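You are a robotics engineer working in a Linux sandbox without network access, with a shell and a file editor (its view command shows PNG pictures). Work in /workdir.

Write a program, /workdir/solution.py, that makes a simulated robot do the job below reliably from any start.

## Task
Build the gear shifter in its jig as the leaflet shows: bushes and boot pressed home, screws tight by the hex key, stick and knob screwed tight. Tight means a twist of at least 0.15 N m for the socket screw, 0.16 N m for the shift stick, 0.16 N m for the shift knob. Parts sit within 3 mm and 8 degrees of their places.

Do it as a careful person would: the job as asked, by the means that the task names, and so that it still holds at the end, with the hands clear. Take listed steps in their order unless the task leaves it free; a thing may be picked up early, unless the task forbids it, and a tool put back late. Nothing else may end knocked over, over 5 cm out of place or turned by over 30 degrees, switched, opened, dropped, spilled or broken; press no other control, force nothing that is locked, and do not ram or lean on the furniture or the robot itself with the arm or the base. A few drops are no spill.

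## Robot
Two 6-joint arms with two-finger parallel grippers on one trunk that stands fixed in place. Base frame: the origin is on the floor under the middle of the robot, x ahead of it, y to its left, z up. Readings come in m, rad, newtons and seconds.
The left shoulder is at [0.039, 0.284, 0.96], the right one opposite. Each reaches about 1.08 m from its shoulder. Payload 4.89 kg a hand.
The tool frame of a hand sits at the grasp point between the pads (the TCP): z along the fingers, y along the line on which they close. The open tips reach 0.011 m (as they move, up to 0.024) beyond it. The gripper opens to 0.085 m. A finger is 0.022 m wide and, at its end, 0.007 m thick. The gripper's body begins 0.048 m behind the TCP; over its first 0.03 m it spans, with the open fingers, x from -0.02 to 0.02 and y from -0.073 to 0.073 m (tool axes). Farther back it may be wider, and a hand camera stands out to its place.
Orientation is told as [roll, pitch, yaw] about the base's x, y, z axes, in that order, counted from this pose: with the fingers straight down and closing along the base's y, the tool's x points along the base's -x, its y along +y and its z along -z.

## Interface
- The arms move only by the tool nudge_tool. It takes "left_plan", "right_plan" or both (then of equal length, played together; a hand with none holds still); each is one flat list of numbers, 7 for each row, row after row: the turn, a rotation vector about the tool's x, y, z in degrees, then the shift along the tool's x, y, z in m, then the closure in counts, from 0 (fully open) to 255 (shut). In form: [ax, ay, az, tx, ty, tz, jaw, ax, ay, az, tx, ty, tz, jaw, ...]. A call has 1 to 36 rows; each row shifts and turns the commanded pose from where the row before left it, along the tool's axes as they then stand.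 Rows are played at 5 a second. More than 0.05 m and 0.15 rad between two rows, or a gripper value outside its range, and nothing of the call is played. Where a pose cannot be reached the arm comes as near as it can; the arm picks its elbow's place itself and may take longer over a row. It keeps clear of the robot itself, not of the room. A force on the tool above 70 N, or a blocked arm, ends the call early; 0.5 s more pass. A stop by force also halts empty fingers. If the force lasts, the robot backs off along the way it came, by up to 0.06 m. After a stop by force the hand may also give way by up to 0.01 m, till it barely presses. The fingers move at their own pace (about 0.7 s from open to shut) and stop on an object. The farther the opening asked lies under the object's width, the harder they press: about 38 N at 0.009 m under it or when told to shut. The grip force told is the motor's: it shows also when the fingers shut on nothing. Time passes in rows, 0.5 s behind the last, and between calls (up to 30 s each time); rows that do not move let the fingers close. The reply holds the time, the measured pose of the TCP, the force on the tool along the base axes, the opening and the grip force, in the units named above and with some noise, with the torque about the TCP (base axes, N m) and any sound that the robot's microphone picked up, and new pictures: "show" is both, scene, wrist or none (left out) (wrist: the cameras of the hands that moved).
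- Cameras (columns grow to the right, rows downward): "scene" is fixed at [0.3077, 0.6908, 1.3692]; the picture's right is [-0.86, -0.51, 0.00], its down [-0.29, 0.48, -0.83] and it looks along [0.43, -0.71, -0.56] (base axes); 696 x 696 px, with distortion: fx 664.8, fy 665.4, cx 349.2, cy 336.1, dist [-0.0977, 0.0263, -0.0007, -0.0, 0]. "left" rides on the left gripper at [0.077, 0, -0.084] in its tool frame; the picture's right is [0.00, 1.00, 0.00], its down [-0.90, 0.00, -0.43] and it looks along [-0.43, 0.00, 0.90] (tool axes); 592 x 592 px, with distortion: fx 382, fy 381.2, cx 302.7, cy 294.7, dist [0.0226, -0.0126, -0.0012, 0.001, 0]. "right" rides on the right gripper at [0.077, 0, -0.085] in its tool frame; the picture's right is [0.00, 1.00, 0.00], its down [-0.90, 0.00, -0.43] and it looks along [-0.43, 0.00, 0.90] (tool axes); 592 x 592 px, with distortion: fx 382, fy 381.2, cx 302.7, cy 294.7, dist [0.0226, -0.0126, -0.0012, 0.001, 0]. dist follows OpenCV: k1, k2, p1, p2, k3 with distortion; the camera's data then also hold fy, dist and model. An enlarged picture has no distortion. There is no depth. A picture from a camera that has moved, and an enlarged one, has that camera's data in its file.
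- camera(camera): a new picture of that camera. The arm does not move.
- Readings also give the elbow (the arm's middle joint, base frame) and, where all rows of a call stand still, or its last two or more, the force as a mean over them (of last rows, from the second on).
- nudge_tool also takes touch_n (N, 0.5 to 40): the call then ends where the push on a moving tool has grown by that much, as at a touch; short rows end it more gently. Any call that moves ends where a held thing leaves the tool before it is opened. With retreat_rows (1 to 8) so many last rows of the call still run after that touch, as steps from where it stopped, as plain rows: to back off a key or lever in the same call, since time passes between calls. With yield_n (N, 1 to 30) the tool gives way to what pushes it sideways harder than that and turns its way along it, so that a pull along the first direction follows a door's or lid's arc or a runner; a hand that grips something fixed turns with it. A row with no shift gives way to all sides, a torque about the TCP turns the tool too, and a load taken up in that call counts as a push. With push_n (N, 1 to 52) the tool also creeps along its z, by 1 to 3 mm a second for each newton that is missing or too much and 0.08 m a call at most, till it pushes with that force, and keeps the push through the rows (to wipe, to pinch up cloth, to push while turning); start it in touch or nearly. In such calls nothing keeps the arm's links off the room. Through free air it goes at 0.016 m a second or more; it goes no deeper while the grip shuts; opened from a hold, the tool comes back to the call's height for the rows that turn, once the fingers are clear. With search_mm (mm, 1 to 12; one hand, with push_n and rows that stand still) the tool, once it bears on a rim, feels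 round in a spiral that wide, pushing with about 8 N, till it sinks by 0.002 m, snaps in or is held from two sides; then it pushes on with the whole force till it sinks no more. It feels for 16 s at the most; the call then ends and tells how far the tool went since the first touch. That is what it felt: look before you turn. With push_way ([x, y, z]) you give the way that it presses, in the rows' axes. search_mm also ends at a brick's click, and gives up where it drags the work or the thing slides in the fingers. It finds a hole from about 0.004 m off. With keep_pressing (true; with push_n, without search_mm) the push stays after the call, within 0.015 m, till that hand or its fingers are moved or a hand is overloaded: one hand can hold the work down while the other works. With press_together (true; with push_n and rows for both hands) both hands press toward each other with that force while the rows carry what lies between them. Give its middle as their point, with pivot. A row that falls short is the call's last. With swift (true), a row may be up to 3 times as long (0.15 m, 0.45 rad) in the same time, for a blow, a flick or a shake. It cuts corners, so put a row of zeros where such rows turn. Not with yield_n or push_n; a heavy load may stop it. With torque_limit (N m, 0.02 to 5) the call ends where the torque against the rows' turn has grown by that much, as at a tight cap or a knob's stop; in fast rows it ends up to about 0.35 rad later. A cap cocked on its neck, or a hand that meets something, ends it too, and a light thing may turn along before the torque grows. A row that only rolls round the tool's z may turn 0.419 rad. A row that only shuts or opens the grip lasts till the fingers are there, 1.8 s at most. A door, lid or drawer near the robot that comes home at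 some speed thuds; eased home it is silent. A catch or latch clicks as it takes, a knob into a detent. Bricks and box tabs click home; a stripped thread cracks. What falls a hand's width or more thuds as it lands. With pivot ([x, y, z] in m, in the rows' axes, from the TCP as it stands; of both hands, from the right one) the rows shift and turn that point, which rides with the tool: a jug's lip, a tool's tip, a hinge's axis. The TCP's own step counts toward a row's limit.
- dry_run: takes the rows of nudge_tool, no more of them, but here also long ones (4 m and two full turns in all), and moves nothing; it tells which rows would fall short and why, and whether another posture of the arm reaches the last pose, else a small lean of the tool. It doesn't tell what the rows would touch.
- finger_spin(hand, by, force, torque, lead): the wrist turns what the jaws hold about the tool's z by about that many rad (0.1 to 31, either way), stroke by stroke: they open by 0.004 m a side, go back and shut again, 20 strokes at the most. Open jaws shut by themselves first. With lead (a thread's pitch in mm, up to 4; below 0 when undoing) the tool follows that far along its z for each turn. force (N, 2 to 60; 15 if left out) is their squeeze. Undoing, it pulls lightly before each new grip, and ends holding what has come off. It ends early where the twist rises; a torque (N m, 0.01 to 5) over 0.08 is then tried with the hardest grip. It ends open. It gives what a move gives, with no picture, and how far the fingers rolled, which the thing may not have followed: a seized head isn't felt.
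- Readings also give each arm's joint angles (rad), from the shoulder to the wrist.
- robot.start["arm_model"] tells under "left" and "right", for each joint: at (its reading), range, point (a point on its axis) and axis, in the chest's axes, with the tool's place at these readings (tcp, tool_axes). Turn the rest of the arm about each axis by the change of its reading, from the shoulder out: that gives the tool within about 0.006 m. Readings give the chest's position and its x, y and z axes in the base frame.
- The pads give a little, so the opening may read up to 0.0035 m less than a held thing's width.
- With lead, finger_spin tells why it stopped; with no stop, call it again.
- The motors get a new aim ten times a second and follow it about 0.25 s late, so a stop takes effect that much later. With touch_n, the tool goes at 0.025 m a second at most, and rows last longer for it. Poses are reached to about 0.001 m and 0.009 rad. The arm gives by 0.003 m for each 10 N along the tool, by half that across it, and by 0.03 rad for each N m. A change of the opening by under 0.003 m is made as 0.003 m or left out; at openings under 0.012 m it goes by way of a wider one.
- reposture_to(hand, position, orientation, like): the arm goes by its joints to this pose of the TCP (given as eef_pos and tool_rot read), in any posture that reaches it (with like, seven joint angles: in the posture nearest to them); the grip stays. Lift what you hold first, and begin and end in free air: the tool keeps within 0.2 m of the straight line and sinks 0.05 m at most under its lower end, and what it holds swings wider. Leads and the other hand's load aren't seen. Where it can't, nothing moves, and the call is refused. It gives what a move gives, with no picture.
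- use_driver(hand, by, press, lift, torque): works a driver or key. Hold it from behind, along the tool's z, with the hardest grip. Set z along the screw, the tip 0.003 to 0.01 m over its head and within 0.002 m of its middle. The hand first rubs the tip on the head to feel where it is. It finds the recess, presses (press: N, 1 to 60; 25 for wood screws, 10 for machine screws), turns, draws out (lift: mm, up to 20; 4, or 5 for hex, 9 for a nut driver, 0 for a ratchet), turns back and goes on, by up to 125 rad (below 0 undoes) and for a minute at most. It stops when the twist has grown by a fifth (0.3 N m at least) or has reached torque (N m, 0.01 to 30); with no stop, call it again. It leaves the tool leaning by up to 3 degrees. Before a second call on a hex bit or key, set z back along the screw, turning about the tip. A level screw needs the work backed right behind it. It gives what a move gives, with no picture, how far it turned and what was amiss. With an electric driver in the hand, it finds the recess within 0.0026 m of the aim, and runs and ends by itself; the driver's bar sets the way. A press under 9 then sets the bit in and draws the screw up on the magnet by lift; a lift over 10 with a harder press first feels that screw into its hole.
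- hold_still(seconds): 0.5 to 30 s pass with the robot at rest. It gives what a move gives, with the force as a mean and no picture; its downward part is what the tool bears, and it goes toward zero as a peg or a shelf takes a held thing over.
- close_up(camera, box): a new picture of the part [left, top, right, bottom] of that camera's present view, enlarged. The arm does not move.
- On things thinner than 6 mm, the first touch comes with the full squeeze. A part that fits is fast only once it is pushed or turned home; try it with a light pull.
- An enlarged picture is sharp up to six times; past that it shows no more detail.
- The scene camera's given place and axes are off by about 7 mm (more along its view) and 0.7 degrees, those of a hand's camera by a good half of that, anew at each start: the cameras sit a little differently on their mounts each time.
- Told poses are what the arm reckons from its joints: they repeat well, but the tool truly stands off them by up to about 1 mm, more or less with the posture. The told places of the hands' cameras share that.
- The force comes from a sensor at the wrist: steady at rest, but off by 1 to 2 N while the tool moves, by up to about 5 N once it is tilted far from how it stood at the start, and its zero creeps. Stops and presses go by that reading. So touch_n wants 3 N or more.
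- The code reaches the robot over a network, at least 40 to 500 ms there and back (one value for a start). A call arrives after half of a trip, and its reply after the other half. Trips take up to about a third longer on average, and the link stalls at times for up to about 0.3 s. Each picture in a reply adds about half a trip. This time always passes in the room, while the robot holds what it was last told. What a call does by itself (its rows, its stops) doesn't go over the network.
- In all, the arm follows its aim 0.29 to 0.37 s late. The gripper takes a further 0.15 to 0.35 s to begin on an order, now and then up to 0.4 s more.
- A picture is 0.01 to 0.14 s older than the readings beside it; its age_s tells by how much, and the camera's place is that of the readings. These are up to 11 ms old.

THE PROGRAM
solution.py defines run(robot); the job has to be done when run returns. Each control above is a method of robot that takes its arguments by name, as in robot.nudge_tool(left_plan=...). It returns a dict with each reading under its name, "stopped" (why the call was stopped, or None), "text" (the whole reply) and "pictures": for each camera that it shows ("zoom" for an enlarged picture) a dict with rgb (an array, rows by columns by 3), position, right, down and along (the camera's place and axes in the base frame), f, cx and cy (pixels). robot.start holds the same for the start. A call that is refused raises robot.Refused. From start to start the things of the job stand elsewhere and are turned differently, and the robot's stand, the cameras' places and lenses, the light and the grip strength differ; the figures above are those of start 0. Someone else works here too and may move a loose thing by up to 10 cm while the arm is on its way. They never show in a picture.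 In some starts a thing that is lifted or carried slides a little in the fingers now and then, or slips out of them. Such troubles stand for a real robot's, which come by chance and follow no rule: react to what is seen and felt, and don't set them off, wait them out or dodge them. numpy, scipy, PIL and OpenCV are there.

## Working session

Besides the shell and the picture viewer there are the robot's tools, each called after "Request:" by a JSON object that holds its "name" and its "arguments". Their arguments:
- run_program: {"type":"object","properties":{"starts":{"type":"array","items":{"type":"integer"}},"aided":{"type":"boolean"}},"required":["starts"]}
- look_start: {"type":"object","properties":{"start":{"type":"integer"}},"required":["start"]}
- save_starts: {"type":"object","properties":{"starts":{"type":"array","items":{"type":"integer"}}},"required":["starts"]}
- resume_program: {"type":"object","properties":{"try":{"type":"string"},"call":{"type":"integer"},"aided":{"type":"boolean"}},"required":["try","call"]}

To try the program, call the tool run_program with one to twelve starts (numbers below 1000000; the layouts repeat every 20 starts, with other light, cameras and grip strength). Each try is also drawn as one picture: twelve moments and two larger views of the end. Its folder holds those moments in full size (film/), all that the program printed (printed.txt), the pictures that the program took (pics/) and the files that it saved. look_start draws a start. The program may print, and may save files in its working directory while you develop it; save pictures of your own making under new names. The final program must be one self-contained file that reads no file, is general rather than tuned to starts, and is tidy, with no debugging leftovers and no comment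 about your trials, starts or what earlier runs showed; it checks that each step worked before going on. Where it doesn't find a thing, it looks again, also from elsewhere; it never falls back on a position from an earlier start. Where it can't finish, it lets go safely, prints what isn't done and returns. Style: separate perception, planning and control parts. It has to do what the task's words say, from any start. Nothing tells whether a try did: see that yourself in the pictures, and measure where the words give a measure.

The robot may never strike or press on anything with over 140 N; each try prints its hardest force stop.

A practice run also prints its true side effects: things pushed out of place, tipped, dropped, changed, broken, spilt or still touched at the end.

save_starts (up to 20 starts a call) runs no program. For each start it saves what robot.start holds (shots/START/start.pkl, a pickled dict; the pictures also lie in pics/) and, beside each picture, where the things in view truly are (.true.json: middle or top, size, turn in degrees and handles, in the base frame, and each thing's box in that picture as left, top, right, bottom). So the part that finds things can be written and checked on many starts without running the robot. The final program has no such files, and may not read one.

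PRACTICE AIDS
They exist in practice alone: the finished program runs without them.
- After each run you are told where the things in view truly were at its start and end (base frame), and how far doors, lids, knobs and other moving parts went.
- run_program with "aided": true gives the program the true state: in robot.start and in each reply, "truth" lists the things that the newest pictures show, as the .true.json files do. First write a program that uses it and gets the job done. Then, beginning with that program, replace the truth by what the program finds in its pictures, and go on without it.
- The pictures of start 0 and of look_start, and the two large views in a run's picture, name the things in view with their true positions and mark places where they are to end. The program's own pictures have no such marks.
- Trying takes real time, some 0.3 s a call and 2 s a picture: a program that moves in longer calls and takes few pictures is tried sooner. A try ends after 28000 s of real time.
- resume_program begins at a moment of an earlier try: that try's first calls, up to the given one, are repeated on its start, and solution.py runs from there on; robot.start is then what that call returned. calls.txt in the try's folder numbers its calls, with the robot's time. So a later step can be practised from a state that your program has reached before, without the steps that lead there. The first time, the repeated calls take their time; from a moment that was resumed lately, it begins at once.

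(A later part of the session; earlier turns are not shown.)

```bash
cd /workdir && cat src/40_planning.py
```

```text
# ======================================================================================
# Planning
# ======================================================================================

SHOULDERS = {"left": np.array([0.06, 0.42, 0.96]), "right": np.array([0.06, -0.42, 0.96])}
LONGEST_STRETCH = 0.803
WRIST_TURN_LIMIT = 2.92
WRIST_RADIUS = 0.065
MARGINS = np.array([1.0, 2.5, 4.5, 7.0, 10.0]) * MM
TIGHTNESS_COSTS = np.array([np.inf, 4.0, 1.6, 0.6, 0.2, 0.0])
LOOK_RISE = 60 * MM
RELAY_RISE = 15 * MM
KEY_HOVER = 19 * MM
KEY_STROKES = (180, 120, 60)
KEY_SKEWS = (0, -12, 12, -23, 23)
HAND_STROKES = (180, 150, 120, 90, 60)
TOP_HEAVY = ("pin", "screw", "lever", "key")


class Posture(NamedTuple):
    """How an arm stands for tool poses."""
    stretch: np.ndarray      # from the shoulder to the forearm's end
    wrist_turn: np.ndarray   # the last joint's angle
    heading: np.ndarray      # the direction of the arm, seen from above
    wrist: np.ndarray        # points on the axis of the joint at the forearm's end


def posture(side, poses):
    along = poses[..., :3, 2]
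    wrist = poses[..., :3, 3] - 0.242 * along - SHOULDERS[side]
    swing = np.arcsin(np.minimum(0.134 / np.hypot(wrist[..., 0], wrist[..., 1]), 1))
    heading = np.arctan2(wrist[..., 1], wrist[..., 0]) + (swing if side == "left" else -swing)
    across = np.stack([-np.sin(heading), np.cos(heading), 0 * heading], -1)
    outward = unit(np.cross(along, across))
    span = wrist - 0.1 * outward
    sideways = (span * across).sum(-1, keepdims=True) * across
    joint = np.stack([SHOULDERS[side] + span - share * sideways for share in (-0.2, 0.2, 0.6, 1.1)], -2)
    wrist_turn = np.arctan2((outward * poses[..., :3, 1]).sum(-1), -(outward * poses[..., :3, 0]).sum(-1))
    return Posture(np.linalg.norm(span - sideways, axis=-1), wrist_turn, heading, joint)


def posture_cost(side, poses, rise=0.0):
    """How awkward tool poses are, also when raised by so much; infinite where the arm can't take them."""
    raised = poses.copy()
    raised[..., 2, 3] += rise
    stretch, wrist_turn, _, _ = posture(side, poses)
    stretch = np.maximum(stretch, posture(side, raised).stretch)
    lean = np.arccos(np.clip(-poses[..., 2, 2], -1, 1))
    cost = (np.maximum(stretch - 0.76, 0) / 0.04) ** 2 + 0.12 * wrist_turn ** 2 + (lean / (35 * DEG)) ** 2
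    possible = (stretch < LONGEST_STRETCH) & (np.abs(wrist_turn) < WRIST_TURN_LIMIT) & (lean < 68 * DEG)
    return np.where(possible, cost, np.inf)


class Relief:
    """The heights of the things on the bench round a place, as a grid."""

    def __init__(self, things, centre, half=0.3, cell=1.25 * MM):
        self.things = things
        self.corner, self.cell = np.asarray(centre)[:2] - half, cell
        self.heights = np.full((int(2 * half / cell),) * 2, BENCH_HEIGHT, np.float32)
        self.grown = {}
        for thing in things:
            for solid in thing.shape.solids:
                self.add(thing.pose, solid)

    def add(self, pose, solid):
        cells = (apply(pose, solid.corners)[:, :2] - self.corner) / self.cell
        low = np.clip(np.floor(cells.min(0)), 0, len(self.heights)).astype(int)
        high = np.clip(np.ceil(cells.max(0)) + 1, 0, len(self.heights)).astype(int)
        x, y = np.meshgrid(*(self.corner[i] + self.cell * np.arange(low[i], high[i]) for i in (0, 1)), indexing="ij")
        top, bottom = np.full(x.shape, np.inf), np.full(x.shape, -np.inf)
        for plane in solid.planes @ inverse(pose) if x.size else ():
            level = -(plane[0] * x + plane[1] * y + plane[3]) / (plane[2] if abs(plane[2]) > 1e-6 else 1e-6)
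            if plane[2] > -1e-6:
                top = np.minimum(top, level)
            else:
                bottom = np.maximum(bottom, level)
        window = self.heights[low[0]:high[0], low[1]:high[1]]
        window[:] = np.maximum(window, np.where(top >= bottom, top, 0))

    def gaps(self, points, margin):
        """How far points are above whatever lies within the margin of them."""
        if margin not in self.grown:
            self.grown[margin] = widened(self.heights, max(1, round(margin / self.cell)))
        cells = np.clip(((points[..., :2] - self.corner) / self.cell + 0.5).astype(int), 0, len(self.heights) - 1)
        return points[..., 2] - self.grown[margin][cells[..., 0], cells[..., 1]]

    def met_by(self, view, pixel, height):
        """Where the ray through a pixel first comes down to this height over the relief."""
        points = np.array([view.on_plane(pixel, BENCH_HEIGHT + height + z) for z in np.arange(0.1, -MM, -2 * MM)])
        return points[(self.gaps(points, self.cell) < height + 1.5 * MM).argmax()]

    def whole(self):
        """A coarse relief of the whole bench."""
        return Relief(self.things, (0.8, 0), 0.75, 8 * MM)

    def clears(self, poses, skin, margin):
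        """For each of these poses, whether the skin's points keep the margin."""
        return (self.gaps(skin @ poses[:, :3, :3].transpose(0, 2, 1) + poses[:, None, :3, 3], margin) > margin).all(1)

    def clears_wrist(self, side, poses):
        return (self.whole.gaps(posture(side, poses).wrist, 0.8 * WRIST_RADIUS) > WRIST_RADIUS).all(1)

    def tightness(self, side, poses, skin):
        """A cost for how little room the hand has in each of these poses; infinite where it would touch."""
        points = skin @ poses[:, :3, :3].transpose(0, 2, 1) + poses[:, None, :3, 3]
        near_tips, kept = skin[:, 2] > -20 * MM, np.zeros(len(poses), int)
        for level, margin in enumerate(MARGINS):
            free = kept == level
            kept[free] += (self.gaps(points[free], margin) > np.where(near_tips, 0.6 * MM, margin)).all(1)
        return np.where(self.clears_wrist(side, poses), TIGHTNESS_COSTS[kept], np.inf)

    def costs(self, side, poses, skin, rise=0.0):
        """How awkward and how tight tool poses are."""
        costs = posture_cost(side, poses, rise)
        possible = np.isfinite(costs)
        costs[possible] += self.tightness(side, poses[possible], skin)
        return costs


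class Grip(NamedTuple):
    """Where a thing is held, in mm along its axis."""
    width: float
    band: tuple          # the stretch of its side that the pads may hold
    lowest: tuple        # choices for how far down the fingertips come, the best first
    round: bool = True   # else the fingers have to close along the thing's y axis
    give: float = 4.5    # how far under the width the opening may read

    def skin(self, gap):
        """The room that the gripper needs from open to shut."""
        shut = gripper_skin(round(self.width) - 2)
        return np.vstack([gripper_skin(min(round(self.width + 2 * gap), 85)), shut[shut[:, 2] > 0]])


KEY_GRIP = Grip(18, (125, 139), (116,), False)
GRIPS = {
    "pin": [Grip(8, (2, 44), (31.5, 27, 20, 8, -6))], "bush": [Grip(26, (11, 20), (12.5, 9))],
    "cup": [Grip(36, (0, 15), (6.2,))], "lever": [Grip(14, (44, 88), (58, 70, 46))],
    "cap": [Grip(36, (0, 14), (2, 4.5, 7))], "ring": [Grip(34, (0, 5.5), (-2, 1))],
    "collar": [Grip(56, (0, 30), (12, 17, 22), False)],
    "plate": [Grip(56, (0, 7.5), (1.2,), False), Grip(30, (8, 13), (8.8,))],
    "screw": [Grip(13, (45, 52.5), (42, 44.5)), Grip(7.8, (2, 44), (16, 6, -4))],
    "boot": [Grip(42, (0, 9), (1.5,), give=10.7)],
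    "stick": [Grip(18, (29, 72), (40, 52))], "knob": [Grip(48, (16, 28), (8,))],
    "key": [KEY_GRIP, Grip(6.3, (40, 115), (55, 70))],
}


@functools.lru_cache(maxsize=None)
def grasps(shape, grip, any_way=False):
    """Ways to hold a thing across its y axis, as (cost, the tool's pose in the thing's axes)."""
    found, tip = [], fingertip(grip.width * MM) / MM
    palm = grip.skin(2)[grip.skin(2)[:, 2] < (tip - 42) * MM]
    pad = np.array([(x, 0, tip - back) for x in np.arange(-11, 11.5) for back in np.arange(38)])
    for pitch in np.arange(-132, 133, 6) if any_way else np.arange(-60, 61, 6):
        axes = tool_pose((0, 0, 0), (0, pitch * DEG, 0))[:3, :3]
        spots = pad @ axes.T
        for rank, lowest in enumerate(grip.lowest):
            z = lowest - spots[:, 2].min()
            held = spots[(spots[:, 2] + z > grip.band[0]) & (spots[:, 2] + z < grip.band[1])]
            if len(held) < 15:
                continue
            tipward = np.sign(axes[0, 2])
            offsets = {held[:, 0].mean()}
            if any_way and abs(pitch) > 20:
                offsets |= {tipward * ((spots[:, 0] * tipward).max() - beyond) for beyond in (3, 5.5, 9)}
            for x in offsets:
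                touching = np.count_nonzero(np.abs(held[:, 0] - x) < 3) / 6
                grasp = make_pose(np.array([-x, 0, z]) * MM, axes)
                if touching > 2 and not shape.holds(apply(grasp, palm), 2 * MM):
                    found.append((0.25 * rank + 4 / touching, grasp))
    return found


def likenesses(grip, pose):
    """The poses in which a thing offers this grip as it does in this pose, turned about its own axis."""
    angles = np.arange(0, 2 * np.pi, 10 * DEG) + np.arctan2(pose[2, 1], pose[2, 0]) * (tilt_of(pose) > 10 * DEG)
    return np.array([pose @ upright((0, 0, 0), angle) for angle in (angles if grip.round else (0, np.pi))])


class Transfer(NamedTuple):
    """A way to move a thing: the hand, the grip, the tool's pose at the pick, and the fingers' gap in mm."""
    cost: float
    side: str
    grip: Grip
    pick: np.ndarray
    gap: float


def lift_for(thing):
    """How far a thing has to rise straight up to come free."""
    return 20 * MM if thing.carrier is None else 36 * MM


def plan_transfer(thing, goals, rise, others, sides=tuple(SHOULDERS)):
    """The best way to bring a thing to one of the goal poses in one grasp, or None.

    rise is how far above the goal it has to come in.
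    """
    at_start, at_goal, best = Relief(others, thing.middle), Relief(others, goals[0][:3, 3]), None
    for (rank, grip), side, gap in itertools.product(enumerate(GRIPS[thing.kind]), sides, (6, 3.5)):
        starts, skin = likenesses(grip, thing.pose), grip.skin(gap)
        keyed = grip.round and thing.shape.period and len(goals) < len(starts)
        for cost, grasp in grasps(thing.shape, grip, tilt_of(thing.pose) > 25 * DEG):
            cost += 2 * rank + 0.8 * (gap < 6)
            picks = starts @ grasp
            places = goals[None] @ (inverse(thing.pose) @ picks)[:, None] if keyed else (goals @ grasp)[None]
            pick_costs = posture_cost(side, picks, lift_for(thing)) + np.where(np.abs(picks[:, 2, 1]) < 0.25, 0, np.inf)
            place_costs = posture_cost(side, places, rise)
            if cost + (pick_costs + place_costs.min(1)).min() >= (best.cost if best else np.inf):
                continue
            for costs, poses, relief in ((pick_costs, picks, at_start), (place_costs, places, at_goal)):
                possible = np.isfinite(costs)
                costs[possible] += relief.tightness(side, poses[possible], skin)
            totals = cost + pick_costs + place_costs.min(1)
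            if totals.min() < (best.cost if best else np.inf):
                best = Transfer(totals.min(), side, grip, picks[totals.argmin()], gap)
    return best


def turned_goals(goal, step):
    """The goal turned about its own axis, in steps of this angle."""
    return np.array([goal @ upright((0, 0, 0), angle) for angle in np.arange(0, 2 * np.pi - DEG, step)])


def free_spots(others):
    """The roomiest place on the bench before each arm."""
    relief = Relief(others, (0.8, 0), 0.6, 5 * MM)
    room = cv2.distanceTransform((relief.heights <= BENCH_HEIGHT + MM).astype(np.uint8), cv2.DIST_L2, 3) * relief.cell
    x, y = (relief.corner[:, None, None] + relief.cell * np.indices(room.shape))
    worth = np.minimum(room, 0.12) - 0.15 * np.hypot(x - 0.76, np.abs(y) - 0.25) - ((x < 0.72) | (np.abs(y) > 0.46))
    cells = [np.where(y * side > 0, worth, -np.inf).argmax() for side in (-1, 1)]
    return [np.array([x.flat[cell], y.flat[cell], BENCH_HEIGHT]) for cell in cells]


def bench_poses(thing, spot, lying):
    """Poses in which a thing can be set down at a spot: upright, or lying with its top towards the robot."""
    if not lying:
        return turned_goals(upright(spot), 10 * DEG)
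    rolls = turned_goals(thing.shape.rests[1], np.pi if thing.kind == "key" else 15 * DEG)
    return np.vstack([upright(spot, yaw * DEG) @ rolls for yaw in (-120, -90, -60)])


def plan_relay(thing, others):
    """Poses on a free spot in which a thing can be set down, to be taken from there in a better way; or None."""
    fallen, can_lie = tilt_of(thing.pose) > 25 * DEG, min(thing.shape.tilts, default=180) < 180
    for lying in (False, True):
        if (fallen and can_lie) if lying else not (fallen and thing.kind in TOP_HEAVY):
            choices = [bench_poses(thing, spot, lying) for spot in free_spots(others)]
            plans = [(plan_transfer(thing, goals, RELAY_RISE, others), goals) for goals in choices]
            if any(plan for plan, _ in plans):
                return min(plans, key=lambda entry: entry[0].cost if entry[0] else np.inf)[1]
    return None


def plan_set_down(side, thing, hold, grip, others):
    """The poses on a free spot that suit a held thing best."""
    def cost(goals):
        return Relief(others, goals[0][:3, 3]).costs(side, goals @ inverse(hold), grip.skin(3.5), RELAY_RISE).min()

    ways = (False, True) if min(thing.shape.tilts, default=180) < 180 else (False,)
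    return min((bench_poses(thing, spot, lying) for lying in ways for spot in free_spots(others)), key=cost)


def between(side, start, end, shares):
    """Poses on the way between two, turned so that the last joint stays within its range."""
    angles = []
    for pose in (start, end):
        roll, pitch, yaw = tool_angles(pose)
        _, wrist_turn, heading, _ = posture(side, pose)
        guess = heading - wrist_turn
        angles.append(np.array([roll, pitch, guess + wrap(yaw - guess)]))
    return [tool_pose(start[:3, 3] + share * (end[:3, 3] - start[:3, 3]), angles[0] + share * (angles[1] - angles[0]))
            for share in shares]


def leg(side, start, end, step, turn_step):
    """The rows' poses for a move that starts and ends gently."""
    half = between(side, start, end, (0.5,))[0]
    angle = sum(np.linalg.norm(turn_vector(pose[:3, :3].T @ half[:3, :3])) for pose in (start, end))
    count = max(np.linalg.norm(end[:3, 3] - start[:3, 3]) / step, angle / turn_step)
    if count < 0.02:
        return []
    paces = np.ones(int(np.ceil(count)) + 1)
    paces[[0, -1]] = 0.5
    return between(side, start, end, np.cumsum(paces) / paces.sum())


def within_reach(side, pose):
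    """The pose, drawn in towards the shoulder as far as the arm needs it."""
    for _ in range(4):
        stretch, _, heading, _ = posture(side, pose)
        excess = max(stretch - LONGEST_STRETCH - 4 * MM, 0)
        pose = shifted(pose, -excess * np.array([np.cos(heading), np.sin(heading), 0]))
    return pose


def plan_route(side, start, end, skin, others, step=0.04):
    """Poses that lead straight up, across above everything, and straight down to the end."""
    relief = Relief(others, (0.8, 0), 0.75, 4 * MM)
    for margin in (16 * MM, 8 * MM, 4 * MM):
        for extra in np.arange(0, 0.3, 0.015):
            height = max(start[2, 3], end[2, 3]) + extra
            up, over = (shifted(pose, (height - pose[2, 3]) * UP) for pose in (start, end))
            legs = (start, up), (up, over), (over, end)
            probes = np.array([within_reach(side, pose) for ends in legs for pose in leg(side, *ends, 0.012, 0.06)] + [end])
            astray = probes[[min(np.abs(pose - shifted(base, (pose[2, 3] - base[2, 3]) * UP))[:3].max()
                                 for base in (start, end)) > 1.5 * MM for pose in probes]]
            if relief.clears(astray, skin, margin).all() and relief.clears_wrist(side, astray).all():
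                return [within_reach(side, pose) for ends in legs for pose in leg(side, *ends, step, 0.13)]
    raise Trouble("there is no free way for the arm")


def sidestep(pose, skin, others):
    """The nearest pose at this height from which the way straight up is free."""
    poses = np.array([pose] + [shifted(pose, way) for radius in (4, 8, 12, 16, 20) for way in ring_points(radius * MM, 0, 16)])
    relief = Relief(others, pose[:3, 3])
    for margin in (4 * MM, 2.5 * MM, 1 * MM):
        free = relief.clears(poses, skin, margin)
        if free.any():
            return poses[free.argmax()]
    return pose


def viewpoints(side, point, distance, others, count, slant=0.0):
    """Tool poses, as unlike each other as may be, from which the hand's camera sees a point.

    slant is the least angle between the line of sight and the vertical.
    """
    sight = np.array([-np.sin(16 * DEG), 0, np.cos(16 * DEG)])
    heading = posture(side, tool_pose(point, (0, 0, 0))).heading
    poses = np.array([tool_pose((0, 0, 0), (0, pitch * DEG, heading + yaw * DEG))
                      for pitch in range(-36, 37, 12) for yaw in range(-150, 151, 25)])
    poses[:, :3, 3] = point - poses[:, :3, :3] @ (CAMERA_MOUNT[:3, 3] + distance * sight)
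    relief, costs = Relief(others, point, 0.5, 4 * MM), posture_cost(side, poses)
    free = relief.clears(poses, gripper_skin(85), 16 * MM) & relief.clears_wrist(side, poses)
    free &= np.isfinite(costs) & (-poses[:, 2, :3] @ sight <= np.cos(slant))
    for thing in others:
        if not thing.shape.holds(apply(inverse(thing.pose), [point]), 1 * MM):
            costs += 20 * screened((poses @ CAMERA_MOUNT)[:, :3, 3], point, thing.pose, thing.shape.solids, 0)
    poses, costs = poses[free], costs[free]
    chosen = [costs.argmin()] if len(poses) else []
    while 0 < len(chosen) < min(count, len(poses)):
        sights = poses[:, :3, :3] @ CAMERA_MOUNT[:3, 2]
        unlike = np.min([np.linalg.norm(sights - sights[i], axis=1)
                         + 0.3 * np.linalg.norm(poses[:, :3, 1] - poses[i, :3, 1], axis=1) for i in chosen], axis=0)
        chosen.append((unlike - 0.05 * costs).argmax())
    return sorted(poses[chosen], key=lambda pose: posture(side, pose).wrist_turn)


class Stroke(NamedTuple):
    """A clockwise turn about a vertical axis: the tool's pose at its start, and its angle."""
    cost: float
    start: np.ndarray
    angle: float


def plan_stroke(side, tool, point, skin, relief, angles):
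    """The best stroke for a tool that stands to the vertical through the point as it does in this pose.

    Far from the shoulder the tool has to lean, and only part of the full circle is within reach.
    """
    poses = np.array([turned_about(tool, point, -UP * angle) for angle in np.arange(0, 360, 10) * DEG])
    costs, best = relief.costs(side, poses, skin, KEY_HOVER), Stroke(np.inf, tool, 0.0)
    for angle in angles:
        worst = np.max([np.roll(costs, -i) for i in range(angle // 10 + 1)], axis=0) + 400 / angle
        if worst.min() < best.cost:
            best = Stroke(worst.min(), poses[worst.argmin()], angle * DEG)
    return best


def key_turns(pose, half_turn_cost=0.0):
    """The poses into which the key may be turned in its hole, and their costs."""
    angles, costs = zip(*((skew + 180 * half, abs(skew) / 8 + half * half_turn_cost) for half in (0, 1) for skew in KEY_SKEWS))
    return np.array([pose @ upright((0, 0, 0), angle * DEG) for angle in angles]), np.array(costs)


def plan_key_grasp(key, screws, others, sides=tuple(SHOULDERS)):
    """The way to hold the key that suits the holder and all the screws best, or None.

    The camera has to be on the side from which it sees the key's tip past the handle. The fingers
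    may come askew, as they turn the key in its hole when they shut.
    """
    best, grip = None, KEY_GRIP
    at_key, at_screws = Relief(others, key.middle), Relief(others, screws[0].middle)
    heads, (starts, skews) = [screw.top for screw in screws], key_turns(key.pose)
    for side, (cost, grasp) in itertools.product(sides, grasps(key.shape, grip)):
        costs = at_key.costs(side, starts @ grasp, grip.skin(12), lift_for(key)) + skews
        if grasp[2, 0] < -np.sin(10 * DEG) and np.isfinite(costs.min()):
            strokes = [plan_stroke(side, upright(head) @ grasp, head, grip.skin(0), at_screws, KEY_STROKES) for head in heads]
            cost += costs.min() + np.mean([stroke.cost for stroke in strokes])
            if cost < (best.cost if best else np.inf):
                best = Transfer(cost, side, grip, starts[costs.argmin()] @ grasp, 12)
    return best


def plan_twirl(thing, grip, others, sides=tuple(SHOULDERS)):
    """The hand and the stroke for screwing on a thing that stands on its thread, or None."""
    relief = Relief(others, thing.middle)
    plans = [(plan_stroke(side, thing.pose @ grasp, thing.middle, grip.skin(5), relief, HAND_STROKES), cost, side)
             for side in sides for cost, grasp in grasps(thing.shape, grip) if grasp[2, 0] < 0.01]
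    stroke, _, side = min(plans, key=lambda plan: plan[0].cost + plan[1])
    return (side, stroke) if np.isfinite(stroke.cost) else None


def room_to_turn(side, tool, point, skin, others, widest=90 * DEG):
    """How far a tool can go on clockwise about the vertical through a point."""
    angles = np.arange(0, widest + DEG, 10 * DEG)
    costs = Relief(others, point).costs(side, np.array([turned_about(tool, point, -UP * a) for a in angles[1:]]), skin)
    return angles[np.isinf(np.append(costs, np.inf)).argmax()]


def plan_press(side, point, opening, others):
    """The best tool pose that has the lowest edges of the fingertips on a point, or None."""
    poses = np.array([tool_pose((0, 0, 0), (0, pitch * DEG, yaw * DEG))
                      for pitch in range(-42, 43, 6) for yaw in range(0, 360, 15)])
    edges = np.outer(np.sign(-poses[:, 2, 0].round(6)), (PAD_HALF_WIDTH, 0, 0)) + fingertip(opening) * UP
    poses[:, :3, 3] = point - np.einsum("nij,nj->ni", poses[:, :3, :3], edges)
    costs = Relief(others, point).costs(side, poses, gripper_skin(round(opening / MM)), 30 * MM)
    return poses[costs.argmin()] if np.isfinite(costs.min()) else None


def centred(grip, hold):
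    """A thing's pose in the tool frame once the pads have drawn it to their middle and squared it."""
    axis = unit(hold[:3, 2] * (1, 0, 1))
    side = unit(np.cross(axis, hold[:3, 0])) if grip.round else np.array([0, np.sign(hold[1, 1]), 0])
    middle = np.mean(grip.band) * MM * UP
    axes = np.column_stack([np.cross(side, axis), side, axis])
    return make_pose(apply(hold, middle) * (1, 0, 1) - axes @ middle, axes)
```

```bash
cd /workdir && cat src/30_perception.py
```

```text
# ======================================================================================
# Perception
# ======================================================================================


SHAPE_ERROR = 0.12 * MM
WORK_AREA = ((0.55, -0.54), (1.2, 0.6))
RESTING_SLACK = (3, 3, 0.3, 0.05, 0.05, 4)
STOCK_SLACK = (1, 1, 0.3, 0.5, 0.5, 3)
LOOSE_SLACK = (6, 6, 6, 6, 6, 6)

# A paint against the bench's grey: log(red / green), log(blue / green), log(green); then how far each may be off.
PAINTS = {
    "white": ((0, 0, 0.42), (0.15, 0.15, 0.2)), "black": ((0, 0, -1.5), (0.25, 0.25, 0.45)),
    "metal": ((0, 0, 0), (0.15, 0.15, 0.7)), "red": ((1.1, -0.08, -1), (0.35, 0.3, 0.6)),
    "blue": ((-0.65, 0.75, -0.5), (0.35, 0.2, 0.5)), "steel blue": ((-0.5, 0.33, -0.55), (0.22, 0.16, 0.5)),
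    "yellow": ((0.07, -1.6, 0.3), (0.15, 0.5, 0.4)), "brass": ((0.14, -0.8, -0.05), (0.13, 0.25, 0.5)),
    "wood": ((0.43, -0.68, -0.25), (0.14, 0.25, 0.5)), "orange": ((0.72, -1.3, -0.1), (0.2, 0.5, 0.5)),
}


class Optics:
    """What is learnt of a hand's camera: how it sits on its mount, how it shows the bench, and where that begins."""

    def __init__(self):
        self.correction, self.grey, self.near_edge = np.eye(4), None, WORK_AREA[0][0]


class View:
    """A picture of a hand's camera without its distortion, and the camera's pose."""

    def __init__(self, picture, optics, opening=FULL_OPENING):
        left, _, right = np.linalg.svd(np.column_stack([picture[key] for key in ("right", "down", "along")]))
        self.told = make_pose(picture["position"], left @ right)
        self.optics, self.fingers = optics, gripper_solids(round(opening / MM))
        self.f, self.centre = float(picture["f"]), np.array([picture["cx"], picture["cy"]], float)
        self.rgb = np.ascontiguousarray(picture["rgb"], np.uint8)
        if picture.get("dist") is not None:
            lens = np.array([[self.f, 0, self.centre[0]], [0, self.f, self.centre[1]], [0, 0, 1]])
            real = lens.copy()
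            real[1, 1] = picture.get("fy", self.f)
            maps = cv2.initUndistortRectifyMap(real, np.array(picture["dist"], float), None, lens,
                                               self.rgb.shape[1::-1], cv2.CV_32FC1)
            self.rgb = cv2.remap(self.rgb, *maps, cv2.INTER_CUBIC, borderMode=cv2.BORDER_REPLICATE)
        self.size = np.array(self.rgb.shape[1::-1])
        self.fields, self.focus = {}, np.ones((1, 1), np.float32)

    @property
    def camera(self):
        return self.told @ self.optics.correction

    @property
    def tool(self):
        return self.told @ inverse(CAMERA_MOUNT)

    def project(self, points, camera=None):
        local = apply(inverse(self.camera if camera is None else camera), points)
        return self.centre + self.f * local[..., :2] / np.maximum(local[..., 2:], 1e-3)

    def rays(self, pixels):
        flat = (np.asarray(pixels, float) - self.centre) / self.f
        return np.concatenate([flat, np.ones_like(flat[..., :1])], -1) @ self.camera[:3, :3].T

    def on_plane(self, pixels, z):
        rays, eye = self.rays(pixels), self.camera[:3, 3]
        return eye + rays * (z - eye[2]) / np.minimum(rays[..., 2:], -1e-3)

    def pixel_size(self, point):
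        return apply(inverse(self.camera), point)[..., 2] / self.f

    def shows(self, pixels, border=3):
        return ((pixels >= border) & (pixels < self.size - border)).all(-1)

    def tones(self):
        """The picture with its dark parts opened up, scaled so that its grain is about 1."""
        tones = cv2.GaussianBlur(np.sqrt(self.rgb.astype(np.float32) + 8), (0, 0), 0.8)
        grain = np.median(np.linalg.norm(tones[::3, 1::3] - tones[::3, :-1:3], axis=2))
        return tones / np.float32(np.clip(grain, 0.03, 0.2))

    def edge_field(self, shrink):
        """Where there are edges and which way they run, as complex numbers of doubled angle."""
        if shrink not in self.fields:
            tones = cv2.resize(self.tones, None, fx=1 / shrink, fy=1 / shrink, interpolation=cv2.INTER_AREA)
            slope = (cv2.Sobel(tones, -1, 1, 0) + 1j * cv2.Sobel(tones, -1, 0, 1)) / 8
            field = (slope * slope).sum(2)
            field *= cv2.resize(self.focus, field.shape[::-1]) / (np.abs(field) + 9 * shrink)
            self.fields[shrink] = (cv2.GaussianBlur(field.real, (0, 0), 0.7)
                                   + 1j * cv2.GaussianBlur(field.imag, (0, 0), 0.7)).astype(np.complex64)
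        return self.fields[shrink]

    def cover(self, pose, solids, mask=None):
        """A mask of the pixels that these solids cover."""
        mask = np.zeros(self.rgb.shape[:2], np.uint8) if mask is None else mask
        for solid in solids:
            pixels = np.clip(self.project(apply(pose, solid.corners)), -4000, 4000)
            cv2.fillConvexPoly(mask, cv2.convexHull(pixels.round().astype(np.int32)), 1)
        return mask

    def spots(self):
        """Where on the bench each pixel lies."""
        return self.on_plane(np.stack(np.meshgrid(*map(np.arange, self.size)), -1), BENCH_HEIGHT)[..., :2].astype(np.float32)

    @property
    def on_bench(self):
        """A mask of the pixels that show the work area and not the fingers."""
        inside = ((self.spots > (self.optics.near_edge, WORK_AREA[0][1])) & (self.spots < WORK_AREA[1])).all(2)
        return inside & (widened(self.cover(self.tool, self.fingers), 9) == 0)

    def hues(self):
        """The picture in the terms of PAINTS. The bench is the commonest grey in a camera's first such picture."""
        tones = np.log(cv2.GaussianBlur(self.rgb.astype(np.float32), (0, 0), 0.7) + 4)
        hues = np.dstack([tones[..., 0] - tones[..., 1], tones[..., 2] - tones[..., 1], tones[..., 1]])
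        greys = hues[self.on_bench & (np.abs(hues[..., :2]) < (0.3, 0.45)).all(2) & (self.rgb[..., 1] > 70)]
        if self.optics.grey is None:
            self.optics.grey = np.median(greys if len(greys) else hues.reshape(-1, 3), axis=0)
        wide = self.f < 0.75 * self.size[0] and len(greys) > 0.4 * self.size.prod()
        return hues - (np.median(greys, axis=0) if wide else self.optics.grey)

    def painted(self, paint):
        """For each pixel, how much it looks like this paint, from 0 to 1."""
        if paint not in self.fields:
            hue, leeway = np.float32(PAINTS[paint])
            self.fields[paint] = np.exp(-0.25 * (np.square(np.square((self.hues - hue) / leeway))).sum(2))
        return self.fields[paint]

    def focused(self, paint, free):
        """This view with its edges weakened, but for those beside free pixels of this paint."""
        beside = widened(np.minimum(2 * self.painted(paint), 1) * free, int(2 + self.f / 400))
        view = copy.copy(self)
        view.fields, view.focus = {}, np.float32(0.3 + 0.7 * beside)
        return view


def widened(mask, pixels):
    return cv2.dilate(mask, cv2.getStructuringElement(cv2.MORPH_ELLIPSE, (2 * pixels + 1,) * 2))


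def screened(points, eye, pose, solids, growth):
    """For each point, whether one of the solids at this pose lies between it and the eye."""
    points, eye = apply(inverse(pose), points), apply(inverse(pose), eye)
    return np.any([solid.hides(points, eye, growth) for solid in solids], axis=0)


def visible_edges(view, things, others=()):
    """The points and directions of the edges of these things that the view should show."""
    eye, points, tangents, probes = view.camera[:3, 3], [], [], []
    for thing in things:
        rows = thing.shape.outline(apply(inverse(thing.pose), eye))
        points.append(apply(thing.pose, rows[:, :3]))
        tangents.append(rows[:, 3:6] @ thing.pose[:3, :3].T)
        probes.append(points[-1] + rows[:, 6:] * thing.pose[:3, 2])
    points, tangents, probes = np.vstack(points), np.vstack(tangents), np.vstack(probes)
    seen = np.flatnonzero(view.shows(view.project(points)))
    for thing in [*things, *(other for other in others if other not in things)]:
        seen = seen[~screened(probes[seen], eye, thing.pose, thing.shape.solids, -0.3 * MM)]
    seen = seen[~screened(probes[seen], eye, view.tool, view.fingers, 1 * MM)]
    return points[seen], tangents[seen]


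def edge_normals(view, points, tangents):
    pixels = view.project(points)
    return pixels, unit(view.project(points + 0.1 * MM * tangents) - pixels)[:, ::-1] * (-1, 1)


def outline_scores(view, thing, reach, others, grain):
    """Slides a thing's outline over the picture. Returns a square map of the scores, and its cells' size in pixels."""
    points, tangents = visible_edges(view, thing.family(), others)
    if len(points) < 20:
        return np.zeros((1, 1)), 1
    every = len(points) // 300 + 1
    pixels, normals = edge_normals(view, points[::every], tangents[::every])
    size = view.pixel_size(thing.middle)
    shrink = int(np.clip(max(grain, reach / 30) / size, 1, 8))
    field, span = view.edge_field(shrink), int(np.clip(reach / size / shrink, 1, 60))
    field = np.pad(field, span + 1)
    total = np.zeros((2 * span + 1, 2 * span + 1), np.complex64)
    weights = ((normals[:, 0] - 1j * normals[:, 1]) ** 2).astype(np.complex64)
    for (u, v), weight in zip(((pixels + 0.5) / shrink + 0.5).round().astype(int), weights):
        total += weight * field[v:v + 2 * span + 1, u:u + 2 * span + 1]
    return total.real / (len(pixels) + 15), shrink


def match_outline(view, thing, reach, others=(), grain=0.0):
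    """The best score of a thing's outline near its place in the picture, and the shift to there in pixels."""
    scores, cell = outline_scores(view, thing, reach, others, grain)
    v, u = np.unravel_index(scores.argmax(), scores.shape)
    return scores[v, u], (np.array([u, v]) - len(scores) // 2) * cell


def search(view, thing, poses, reach, others=(), grain=0.0, level=True):
    """Tries a thing near each of the poses and leaves it at the best. Returns the score.

    With level it slides on its own height, else across the line of sight.
    """
    best_score, best_pose = -1.0, thing.pose
    for pose in poses:
        thing.pose = pose
        score, shift = match_outline(view, thing, reach, others, grain)
        if score > best_score:
            middle = thing.middle
            if level:
                way = view.on_plane(view.project(middle) + shift, middle[2]) - middle
            else:
                way = view.camera[:3, :2] @ shift * view.pixel_size(middle)
            best_score, best_pose = score, shifted(pose, way)
    thing.pose = best_pose
    return best_score


def edges_beside(view, pixels, normals, spread):
    """The picture's edges across each model point: their offsets in pixels, and their strengths from 0 to 1."""
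    steps = np.linspace(-3.5 * spread, 3.5 * spread, int(14 * max(spread, 2)) + 1)

    def tones(offset):
        where = (pixels[:, None] + normals[:, None] * (steps[:, None] + offset)).astype(np.float32)
        return cv2.remap(view.tones, where[..., 0], where[..., 1], cv2.INTER_CUBIC, borderMode=cv2.BORDER_REPLICATE)

    slope = np.linalg.norm(tones(0.5) - tones(-0.5), axis=2)
    before, here, after = slope[:, :-2], slope[:, 1:-1], slope[:, 2:]
    strengths = np.where((here >= before) & (here > after), np.tanh(here / 5) ** 2, 0)
    offsets = steps[1:-1] + (steps[1] - steps[0]) * (after - before) / np.maximum(4 * here - 2 * (after + before), 1e-6)
    best = np.argsort(-strengths, axis=1)[:, :8]
    return np.take_along_axis(offsets, best, 1), np.take_along_axis(strengths, best, 1)


def refine(views, thing, slack, others=(), axes=np.eye(3), spreads=(4, 2.5, 1.5, 1), expected=None, pivot=None):
    """Draws a thing onto the edges in the views. Returns the share of its edges that were found.

    slack tells how far it may be from the expected pose: three shifts in mm and three turns in
    degrees, along the given axes and about its middle or a pivot in its own axes. spreads tell
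    how far, in pixels, each round looks for edges.
    """
    origin = thing.pose if expected is None else expected
    pivot = thing.shape.middle if pivot is None else pivot
    now, pivot = apply(thing.pose, pivot), apply(origin, pivot)
    scale = np.repeat([MM, DEG], 3) * slack

    def placed(x):
        return shifted(turned_about(origin, pivot, axes @ (x * scale)[3:]), axes @ (x * scale)[:3])

    x = np.append(axes.T @ (now - pivot), axes.T @ turn_vector(thing.pose[:3, :3] @ origin[:3, :3].T)) / scale
    support = 0.0
    for spread in spreads:
        findings, nudges = [], [placed(x + 0.01 * step) @ inverse(thing.pose) for step in np.eye(6)]
        for view in views:
            points, tangents = visible_edges(view, thing.family(), others)
            if len(points) >= 8:
                pixels, normals = edge_normals(view, points, tangents)
                slopes = [((view.project(apply(nudge, points)) - pixels) * normals).sum(1) / 0.01 for nudge in nudges]
                doubt = np.maximum(SHAPE_ERROR / view.pixel_size(points), 0.7) ** 2 * max(1.0, len(points) / 80)
                findings.append((*edges_beside(view, pixels, normals, spread), np.transpose(slopes), doubt))
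        if not findings:
            return 0.0
        offsets, strengths, slopes, doubt = map(np.concatenate, zip(*findings))
        change = np.zeros(6)
        for _ in range(12):
            pulls = strengths * np.exp(-0.5 * ((offsets - (slopes @ change)[:, None]) / spread) ** 2)
            shares = pulls / (pulls.sum(1, keepdims=True) + 0.25) / doubt[:, None]
            change = np.linalg.solve(slopes.T @ (slopes * shares.sum(1, keepdims=True)) + np.eye(6),
                                     slopes.T @ (shares * offsets).sum(1) - x)
        x += change
        thing.pose, support = placed(x), pulls.max(1).sum() / (len(pulls) + 10)
    return support


def spun(thing, pose, angles, axis=UP):
    """The pose turned about the thing's middle by each of the angles."""
    return [turned_about(pose, apply(pose, thing.shape.middle), axis * angle) for angle in angles]


def home_in(view, thing, reach, yaw_reach, others=()):
    """Searches a thing that rests somewhere near its pose, from coarse to fine. Returns the score."""
    pixel = view.pixel_size(thing.middle)
    radius = np.linalg.norm(apply(thing.pose, thing.shape.corners)[:, :2] - thing.middle[:2], axis=1).max()
    finest = max(pixel, 0.3 * MM)
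    grain = max(finest, min(max(reach / 20, radius * yaw_reach / 30), 5 * pixel))
    turns = thing.shape.period or 20 * DEG < tilt_of(thing.pose) < 160 * DEG
    while True:
        step = 2 * grain / radius
        count = int(np.ceil(yaw_reach / step)) if turns else 0
        score = search(view, thing, spun(thing, thing.pose, np.arange(-count, count + 1) * step), reach, others, grain)
        if grain <= finest:
            return score
        grain, reach, yaw_reach = max(grain / 2.5, finest), 3 * grain, min(step * 0.75, yaw_reach)


def locate(views, thing, poses, reach, grain):
    """Tries a thing near each of the poses, in all the views at once, and leaves it at the best. Returns the score."""
    steps = np.linspace(-reach, reach, 2 * min(12, int(np.ceil(reach / grain))) + 1)
    ways = np.stack(np.meshgrid(steps, steps, steps), -1).reshape(-1, 3)
    best_score, best_pose = -1.0, thing.pose
    for pose in poses:
        thing.pose, totals = pose, -0.03 * (ways[:, 2] / reach) ** 2
        for view in views:
            scores, cell = outline_scores(view, thing, 1.3 * reach, (), grain)
            cells = (view.project(thing.middle + ways) - view.project(thing.middle)) / cell + len(scores) // 2
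            u, v = np.clip(cells.round().astype(int), 0, len(scores) - 1).T
            totals = totals + scores[v, u] / len(views)
        if totals.max() > best_score:
            best_score, best_pose = totals.max(), shifted(pose, ways[totals.argmax()])
    thing.pose = best_pose
    return best_score


def fit_fallen(views, thing, reach, coarse=False):
    """Searches a thing that may rest at any slant, about one axis after the other. Returns the score."""
    shape = thing.shape
    radius = np.linalg.norm(shape.corners - shape.middle, axis=1).max()
    grain, spans = np.clip(radius / 18, 1.2 * MM, 2.4 * MM), np.array([0 if coarse else 180, 36, 36]) * DEG
    for _ in range(2 if coarse else 3):
        step = 2 * grain / radius
        for number, span in enumerate(spans):
            across = unit(np.cross(UP, thing.pose[:3, 2 if abs(thing.pose[2, 2]) < 0.7 else 0]))
            axis = (UP, across, np.cross(UP, across))[number]
            count = int(np.ceil(span / step)) if shape.period or abs(axis @ thing.pose[:3, 2]) < 0.95 else 0
            score = locate(views, thing, spun(thing, thing.pose, np.arange(-count, count + 1) * step, axis), reach, grain)
            reach = max(reach / 1.5, 4 * grain)
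        grain, spans = grain / 1.8, np.full(3, 1.5 * step)
    return score


def fit_resting(views, thing, others):
    """Finds where and how a thing rests, from near views and its rough place. Returns how sure that is, from 0 to 1."""
    middle, paint, fits = thing.middle, thing.shape.paint, []
    known = [other for other in others if other is not thing]
    focused = [view.focused(paint, foreign(view, known, paint)) for view in views]
    for rest in thing.shape.rests:
        thing.pose, slack = shifted(rest, middle - apply(rest, thing.shape.middle)), LOOSE_SLACK
        fit_fallen(focused, thing, 15 * MM)
        if tilt_of(thing.pose) < 10 * DEG and abs(thing.pose[2, 3] - BENCH_HEIGHT) < 3 * MM:
            thing.pose, slack = upright((*thing.middle[:2], BENCH_HEIGHT), yaw_of(thing.pose)), RESTING_SLACK
        refine(views, thing, slack, others, spreads=np.geomspace(max(1.2 * MM / views[0].pixel_size(middle), 1.5), 1.5, 4))
        if thing.kind == "lever":
            fit_tang(views, thing, others)
        support = refine(views, thing, (0.3,) * 6, others, spreads=(1.5, 1))
        fits.append((support * np.mean([paint_share(view, thing) for view in views]) * (not overlaps(thing, known)), thing.pose))
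    sureness, thing.pose = max(fits, key=lambda fit: fit[0])
    return sureness


def calibrated(views, jig, others):
    """The correction of a camera's pose under which all its views of the jig agree. Leaves the jig there."""
    level = upright((*jig.pose[:2, 3], BENCH_HEIGHT + JIG_HEIGHT), yaw_of(jig.pose))
    seen = []
    for view in views:
        jig.pose = level
        home_in(view, jig, 20 * MM, 4 * DEG, others)
        support = refine([view], jig, (5, 5, 5, 1, 1, 1), others, spreads=(10, 6, 4, 2.5, 1.5, 1))
        if support > 0.3:
            seen.append((view, inverse(view.camera) @ jig.pose))
    if len(seen) < 3:
        raise Trouble("the jig can't be made out")
    marks = box_corners((-40, 40), (-30, 30), (-20, 0)) * MM

    def poses(x):
        return make_pose(x[:3] * MM, turn(x[3:6] * DEG)), level @ make_pose(x[6:9] * MM, turn(x[9:] * DEG))

    def misses(x):
        correction, pose = poses(x)
        gaps = [apply(view.told @ correction @ local, marks) - apply(pose, marks) for view, local in seen]
        return np.append(np.ravel(gaps) / (0.5 * MM), x / (3, 3, 5, 0.6, 0.6, 0.6, 50, 50, 0.8, 0.1, 0.1, 10))

    correction, jig.pose = poses(least_squares(misses, np.zeros(12), loss="soft_l1").x)
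    return correction


def fit_in_hand(view, thing, tool, others):
    """Finds how a thing sits in the fingers, where it may have slid or swung. Returns the share of its edges found."""
    expected, axes = thing.pose, tool[:3, :3]
    slack, spreads = (0.4, 0.25, 0.4, 0.5, 1.0, 0.5), (3, 2, 1.5, 1)
    support = refine([view], thing, slack, others, axes, spreads)
    if support < 0.65:
        as_gripped = thing.pose
        step = 1.5 * MM / max(np.linalg.norm(apply(expected, thing.shape.corners) - tool[:3, 3], axis=1).max(), 0.03)
        poses = [shifted(turned_about(expected, tool[:3, 3], axes[:, 1] * swing), -slide * UP)
                 for swing in np.arange(-6, 7) * step for slide in np.arange(0, 12, 1.5) * MM]
        search(view, thing, poses, 0.8 * MM, others, 0.3 * MM, level=False)
        moved = refine([view], thing, slack, others, axes, spreads)
        if moved > support + 0.08:
            return moved
        thing.pose = as_gripped
    return support


def fit_key_tip(view, key, others):
    """Finds where the tip of the held key is; it swings about its handle. Returns the share of its edges found.

    The camera can't tell a swing from a slide along the shaft, so the latter has to be felt.
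    """
    expected, handle = key.pose, KEY_HANDLE_HEIGHT * UP
    for widest in (1.5, 8):
        swings = np.arange(-widest, widest + 0.1, 0.25) * DEG
        poses = [turned_about(expected, apply(expected, handle), expected[:3, 1] * swing) for swing in swings]
        search(view, key, poses, 0.8 * MM, others, level=False)
        support = refine([view], key, (0.1, 0.2, 0.03, 0.3, widest, 0.5), others, expected[:3, :3], (6, 4, 2.5, 1.5, 1),
                         expected, handle)
        if support > 0.6:
            break
    return support


def fit_tang(views, lever, others):
    """Turns the lever about its own axis until its tang agrees with the views."""
    tang = Thing("tang", lever.pose)

    def score(pose):
        lever.pose = tang.pose = pose
        return sum(match_outline(view, tang, 0.5 * MM, [lever, *others])[0] for view in views)

    lever.pose = max([lever.pose @ upright((0, 0, 0), angle) for angle in np.arange(0, 180, 4) * DEG], key=score)
    refine(views, lever, (0.3, 0.3, 0.3, 0.5, 0.5, 3), others, lever.pose[:3, :3], (2, 1.5, 1))


def fit_height(view, thing, seat, highest, others):
    """How far above its seat the view shows a thing, and how well it matches there."""
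    heights, scores = np.arange(0, highest, 1 * MM), []
    for height in heights:
        thing.pose = shifted(seat, height * UP)
        scores.append(match_outline(view, thing, 0.8 * MM, others)[0] + 0.06 * (height == 0))
    thing.pose = seat
    return heights[np.argmax(scores)], max(scores)


def overlaps(thing, others):
    """Whether a thing would fill room that another one takes."""
    middles = apply(thing.pose, [solid.middle for solid in thing.shape.solids])
    return any(other.shape.holds(apply(inverse(other.pose), middles), -1 * MM) for other in others)


def new_thing(kind, pose):
    return stocked_holder(pose) if kind == "holder" else Thing(kind, pose)


def unexplained(view, known):
    """A mask of the pixels of the work area that show none of the known things."""
    covered = np.zeros(view.rgb.shape[:2], np.uint8)
    for thing in known:
        view.cover(thing.pose, thing.shape.solids, covered)
    return view.on_bench & (widened(covered, 5) == 0)


def foreign(view, known, paint):
    """A mask of the pixels of the work area in which no known thing accounts for this paint."""
    free = unexplained(view, [thing for thing in known if thing.shape.paint == paint or thing.kind == "leaflet"])
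    if paint == "metal":
        points, tangents = visible_edges(view, known)
        steps = np.diff(points, axis=0)
        joined = (np.linalg.norm(steps, axis=1) < 15 * MM) & (np.abs((unit(steps) * tangents[1:]).sum(1)) > 0.9)
        lines = np.stack([view.project(points[:-1] - steps / 2), view.project(points[1:] + steps / 2)], 1)[joined]
        free &= cv2.polylines(np.zeros(free.shape, np.uint8), lines.round().astype(np.int32), False, 1, 7) == 0
    return free


def seeds(view, shape, free):
    """Free pixels where the shape's paint gathers in a blob of about its size, with their strengths."""
    signal = view.painted(shape.paint) * free
    if shape.paint == "metal":
        signal *= np.abs(view.edge_field(1))
    width = np.sort(np.ptp(shape.corners, axis=0))[1:].prod() ** 0.5 / view.pixel_size(view.on_plane(view.centre, BENCH_HEIGHT))
    shrink = max(1, int(width / 12))
    sigma = max(width / shrink / 3, 3)
    signal = cv2.resize(signal, None, fx=1 / shrink, fy=1 / shrink, interpolation=cv2.INTER_AREA)
    signal = cv2.GaussianBlur(signal, (0, 0), sigma, borderType=cv2.BORDER_CONSTANT)
    uu, uv, vv = (cv2.Sobel(signal, -1, *order) / 4 for order in ((2, 0), (1, 1), (0, 2)))
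    bulge = sigma ** 2 * (-(uu + vv) / 2 - np.hypot((uu - vv) / 2, uv))
    rows, columns = np.nonzero((bulge > 0.01) & (bulge == widened(bulge, int(2 * sigma))))
    return [(bulge[v, u], (np.array([u, v]) + 0.5) * shrink) for v, u in zip(rows, columns)]


def paint_share(view, thing, free=True):
    """Whether the free pixels that a thing covers have its paint, from 0 to 1."""
    shown = (view.cover(thing.pose, thing.shape.solids) > 0) & free
    return min(1.0, view.painted(thing.shape.paint)[shown].mean() / 0.3) if shown.any() else 0.0


def likeness(views, masks, thing, known):
    """How well the views that have a thing in a free place agree with it, in outline and in paint."""
    scores, weights = [0.0], [0.25]
    for view, free in zip(views, masks):
        covered = view.cover(thing.pose, thing.shape.solids) > 0
        if (covered & free).any() and view.shows(view.project(thing.middle), 10):
            scores.append(paint_share(view, thing, free) * match_outline(view, thing, 12 * MM, known)[0])
            weights.append(free[covered].mean() ** 2)
    return np.average(scores, weights=weights)


def detect(views, kind, known, fallen=False):
    """The likeliest places of a thing of this kind, as (score, thing).

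    It stands upright on the bench; or, if fallen, it rests in any way and on anything.
    """
    shape, found, tried = SHAPES[kind], [], np.zeros((0, 3))
    size = np.ptp(shape.corners, axis=0).max()
    masks = [foreign(view, known, shape.paint) if fallen else unexplained(view, known) for view in views]
    ground = Relief(known if fallen else [], (0.85, 0), 0.6, 2.5 * MM)
    focused = [view.focused(shape.paint, free) for view, free in zip(views, masks)] if fallen else views
    spots = [(strength, focus, pixel) for view, focus, free in zip(views, focused, masks)
             for strength, pixel in seeds(view, shape, free)]
    for _, view, pixel in sorted(spots, key=lambda spot: -spot[0]):
        place = ground.met_by(view, pixel, 10 * MM)
        if np.count_nonzero(np.linalg.norm(tried - place, axis=1) < 0.4 * size + 10 * MM) > 1:
            continue
        tried = np.vstack([tried, place])
        for rest in shape.rests if fallen else shape.rests[:1]:
            middle = apply(rest, shape.middle)
            thing = new_thing(kind, shifted(rest, ground.met_by(view, pixel, middle[2]) - middle))
            lying = 20 * DEG < tilt_of(rest) < 160 * DEG
            home_in(view, thing, 0.4 * size + 8 * MM, np.pi if lying else shape.period / 2, () if fallen else known)
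            if fallen:
                beside = [other for other in focused if other.shows(other.project(thing.middle), 10)]
                fit_fallen(beside or [view], thing, 12 * MM, coarse=True)
            if not overlaps(thing, known):
                found.append((likeness(views, masks, thing, known), thing))
        if len(tried) >= 10 or any(score > 0.62 for score, _ in found):
            break
    return sorted(found, key=lambda find: -find[0])


def detect_near_edge(views):
    """The x at which the bench's grey begins."""
    bounds = np.arange(WORK_AREA[0][0], 0.7, 4 * MM)
    greys = [view.on_bench & (np.abs(view.hues) < (0.12, 0.15, 0.45)).all(2) for view in views]
    grey, seen = (sum(np.histogram(view.spots[mask, 0], bounds)[0] for view, mask in zip(views, masks))
                  for masks in (greys, [view.on_bench for view in views]))
    return bounds[(grey > 0.5 * seen + 20).argmax()]


def detect_leaflet(views):
    """The leaflet, from the near border of the largest stretch of white paper; None if there is none."""
    borders = []
    for view in views:
        paper = ((view.hues[..., 2] > 0.14) & (np.abs(view.hues[..., :2]) < 0.2).all(2) & view.on_bench).astype(np.uint8)
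        paper = cv2.morphologyEx(paper, cv2.MORPH_CLOSE, np.ones((5, 5), np.uint8))
        sharp, on_bench = np.abs(view.edge_field(2)) > 0.4, view.on_bench
        for contour in cv2.findContours(paper, cv2.RETR_EXTERNAL, cv2.CHAIN_APPROX_NONE)[0]:
            pixels = contour[:, 0]
            spots = view.on_plane(pixels, BENCH_HEIGHT)
            if cv2.contourArea(contour) > 2500 and spots[:, 0].max() > WORK_AREA[1][0] - 0.02:
                nearer = view.project(spots - (8 * MM, 0, 0)).round().astype(int).clip(0, view.size - 1)
                faces_us = on_bench[nearer[:, 1], nearer[:, 0]] & (paper[nearer[:, 1], nearer[:, 0]] == 0)
                halves = np.minimum(pixels // 2, view.size // 2 - 1)
                borders.append(spots[faces_us & sharp[halves[:, 1], halves[:, 0]]])
    if not borders:
        return None
    spots, best = np.vstack(borders), (0, None, None)
    for yaw in np.arange(-40, 40, 0.5) * DEG:
        local = apply(inverse(upright((0, 0, 0), yaw)), spots)
        counts, bounds = np.histogram(local[:, 0], np.arange(0.3, 1.4, 4 * MM))
        counts = np.convolve(counts, (1, 1, 1), "same")
        if counts.max() > best[0]:
            best = counts.max(), yaw, local[np.abs(local[:, 0] - bounds[counts.argmax()] - 2 * MM) < 7 * MM]
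    if best[0] < 100:
        return None
    _, yaw, foot = best
    middle = np.median(foot[:, 0]), np.percentile(foot[:, 1], (0.5, 99.5)).mean(), BENCH_HEIGHT
    return Thing("leaflet", upright(apply(upright((0, 0, 0), yaw), middle), yaw))
```

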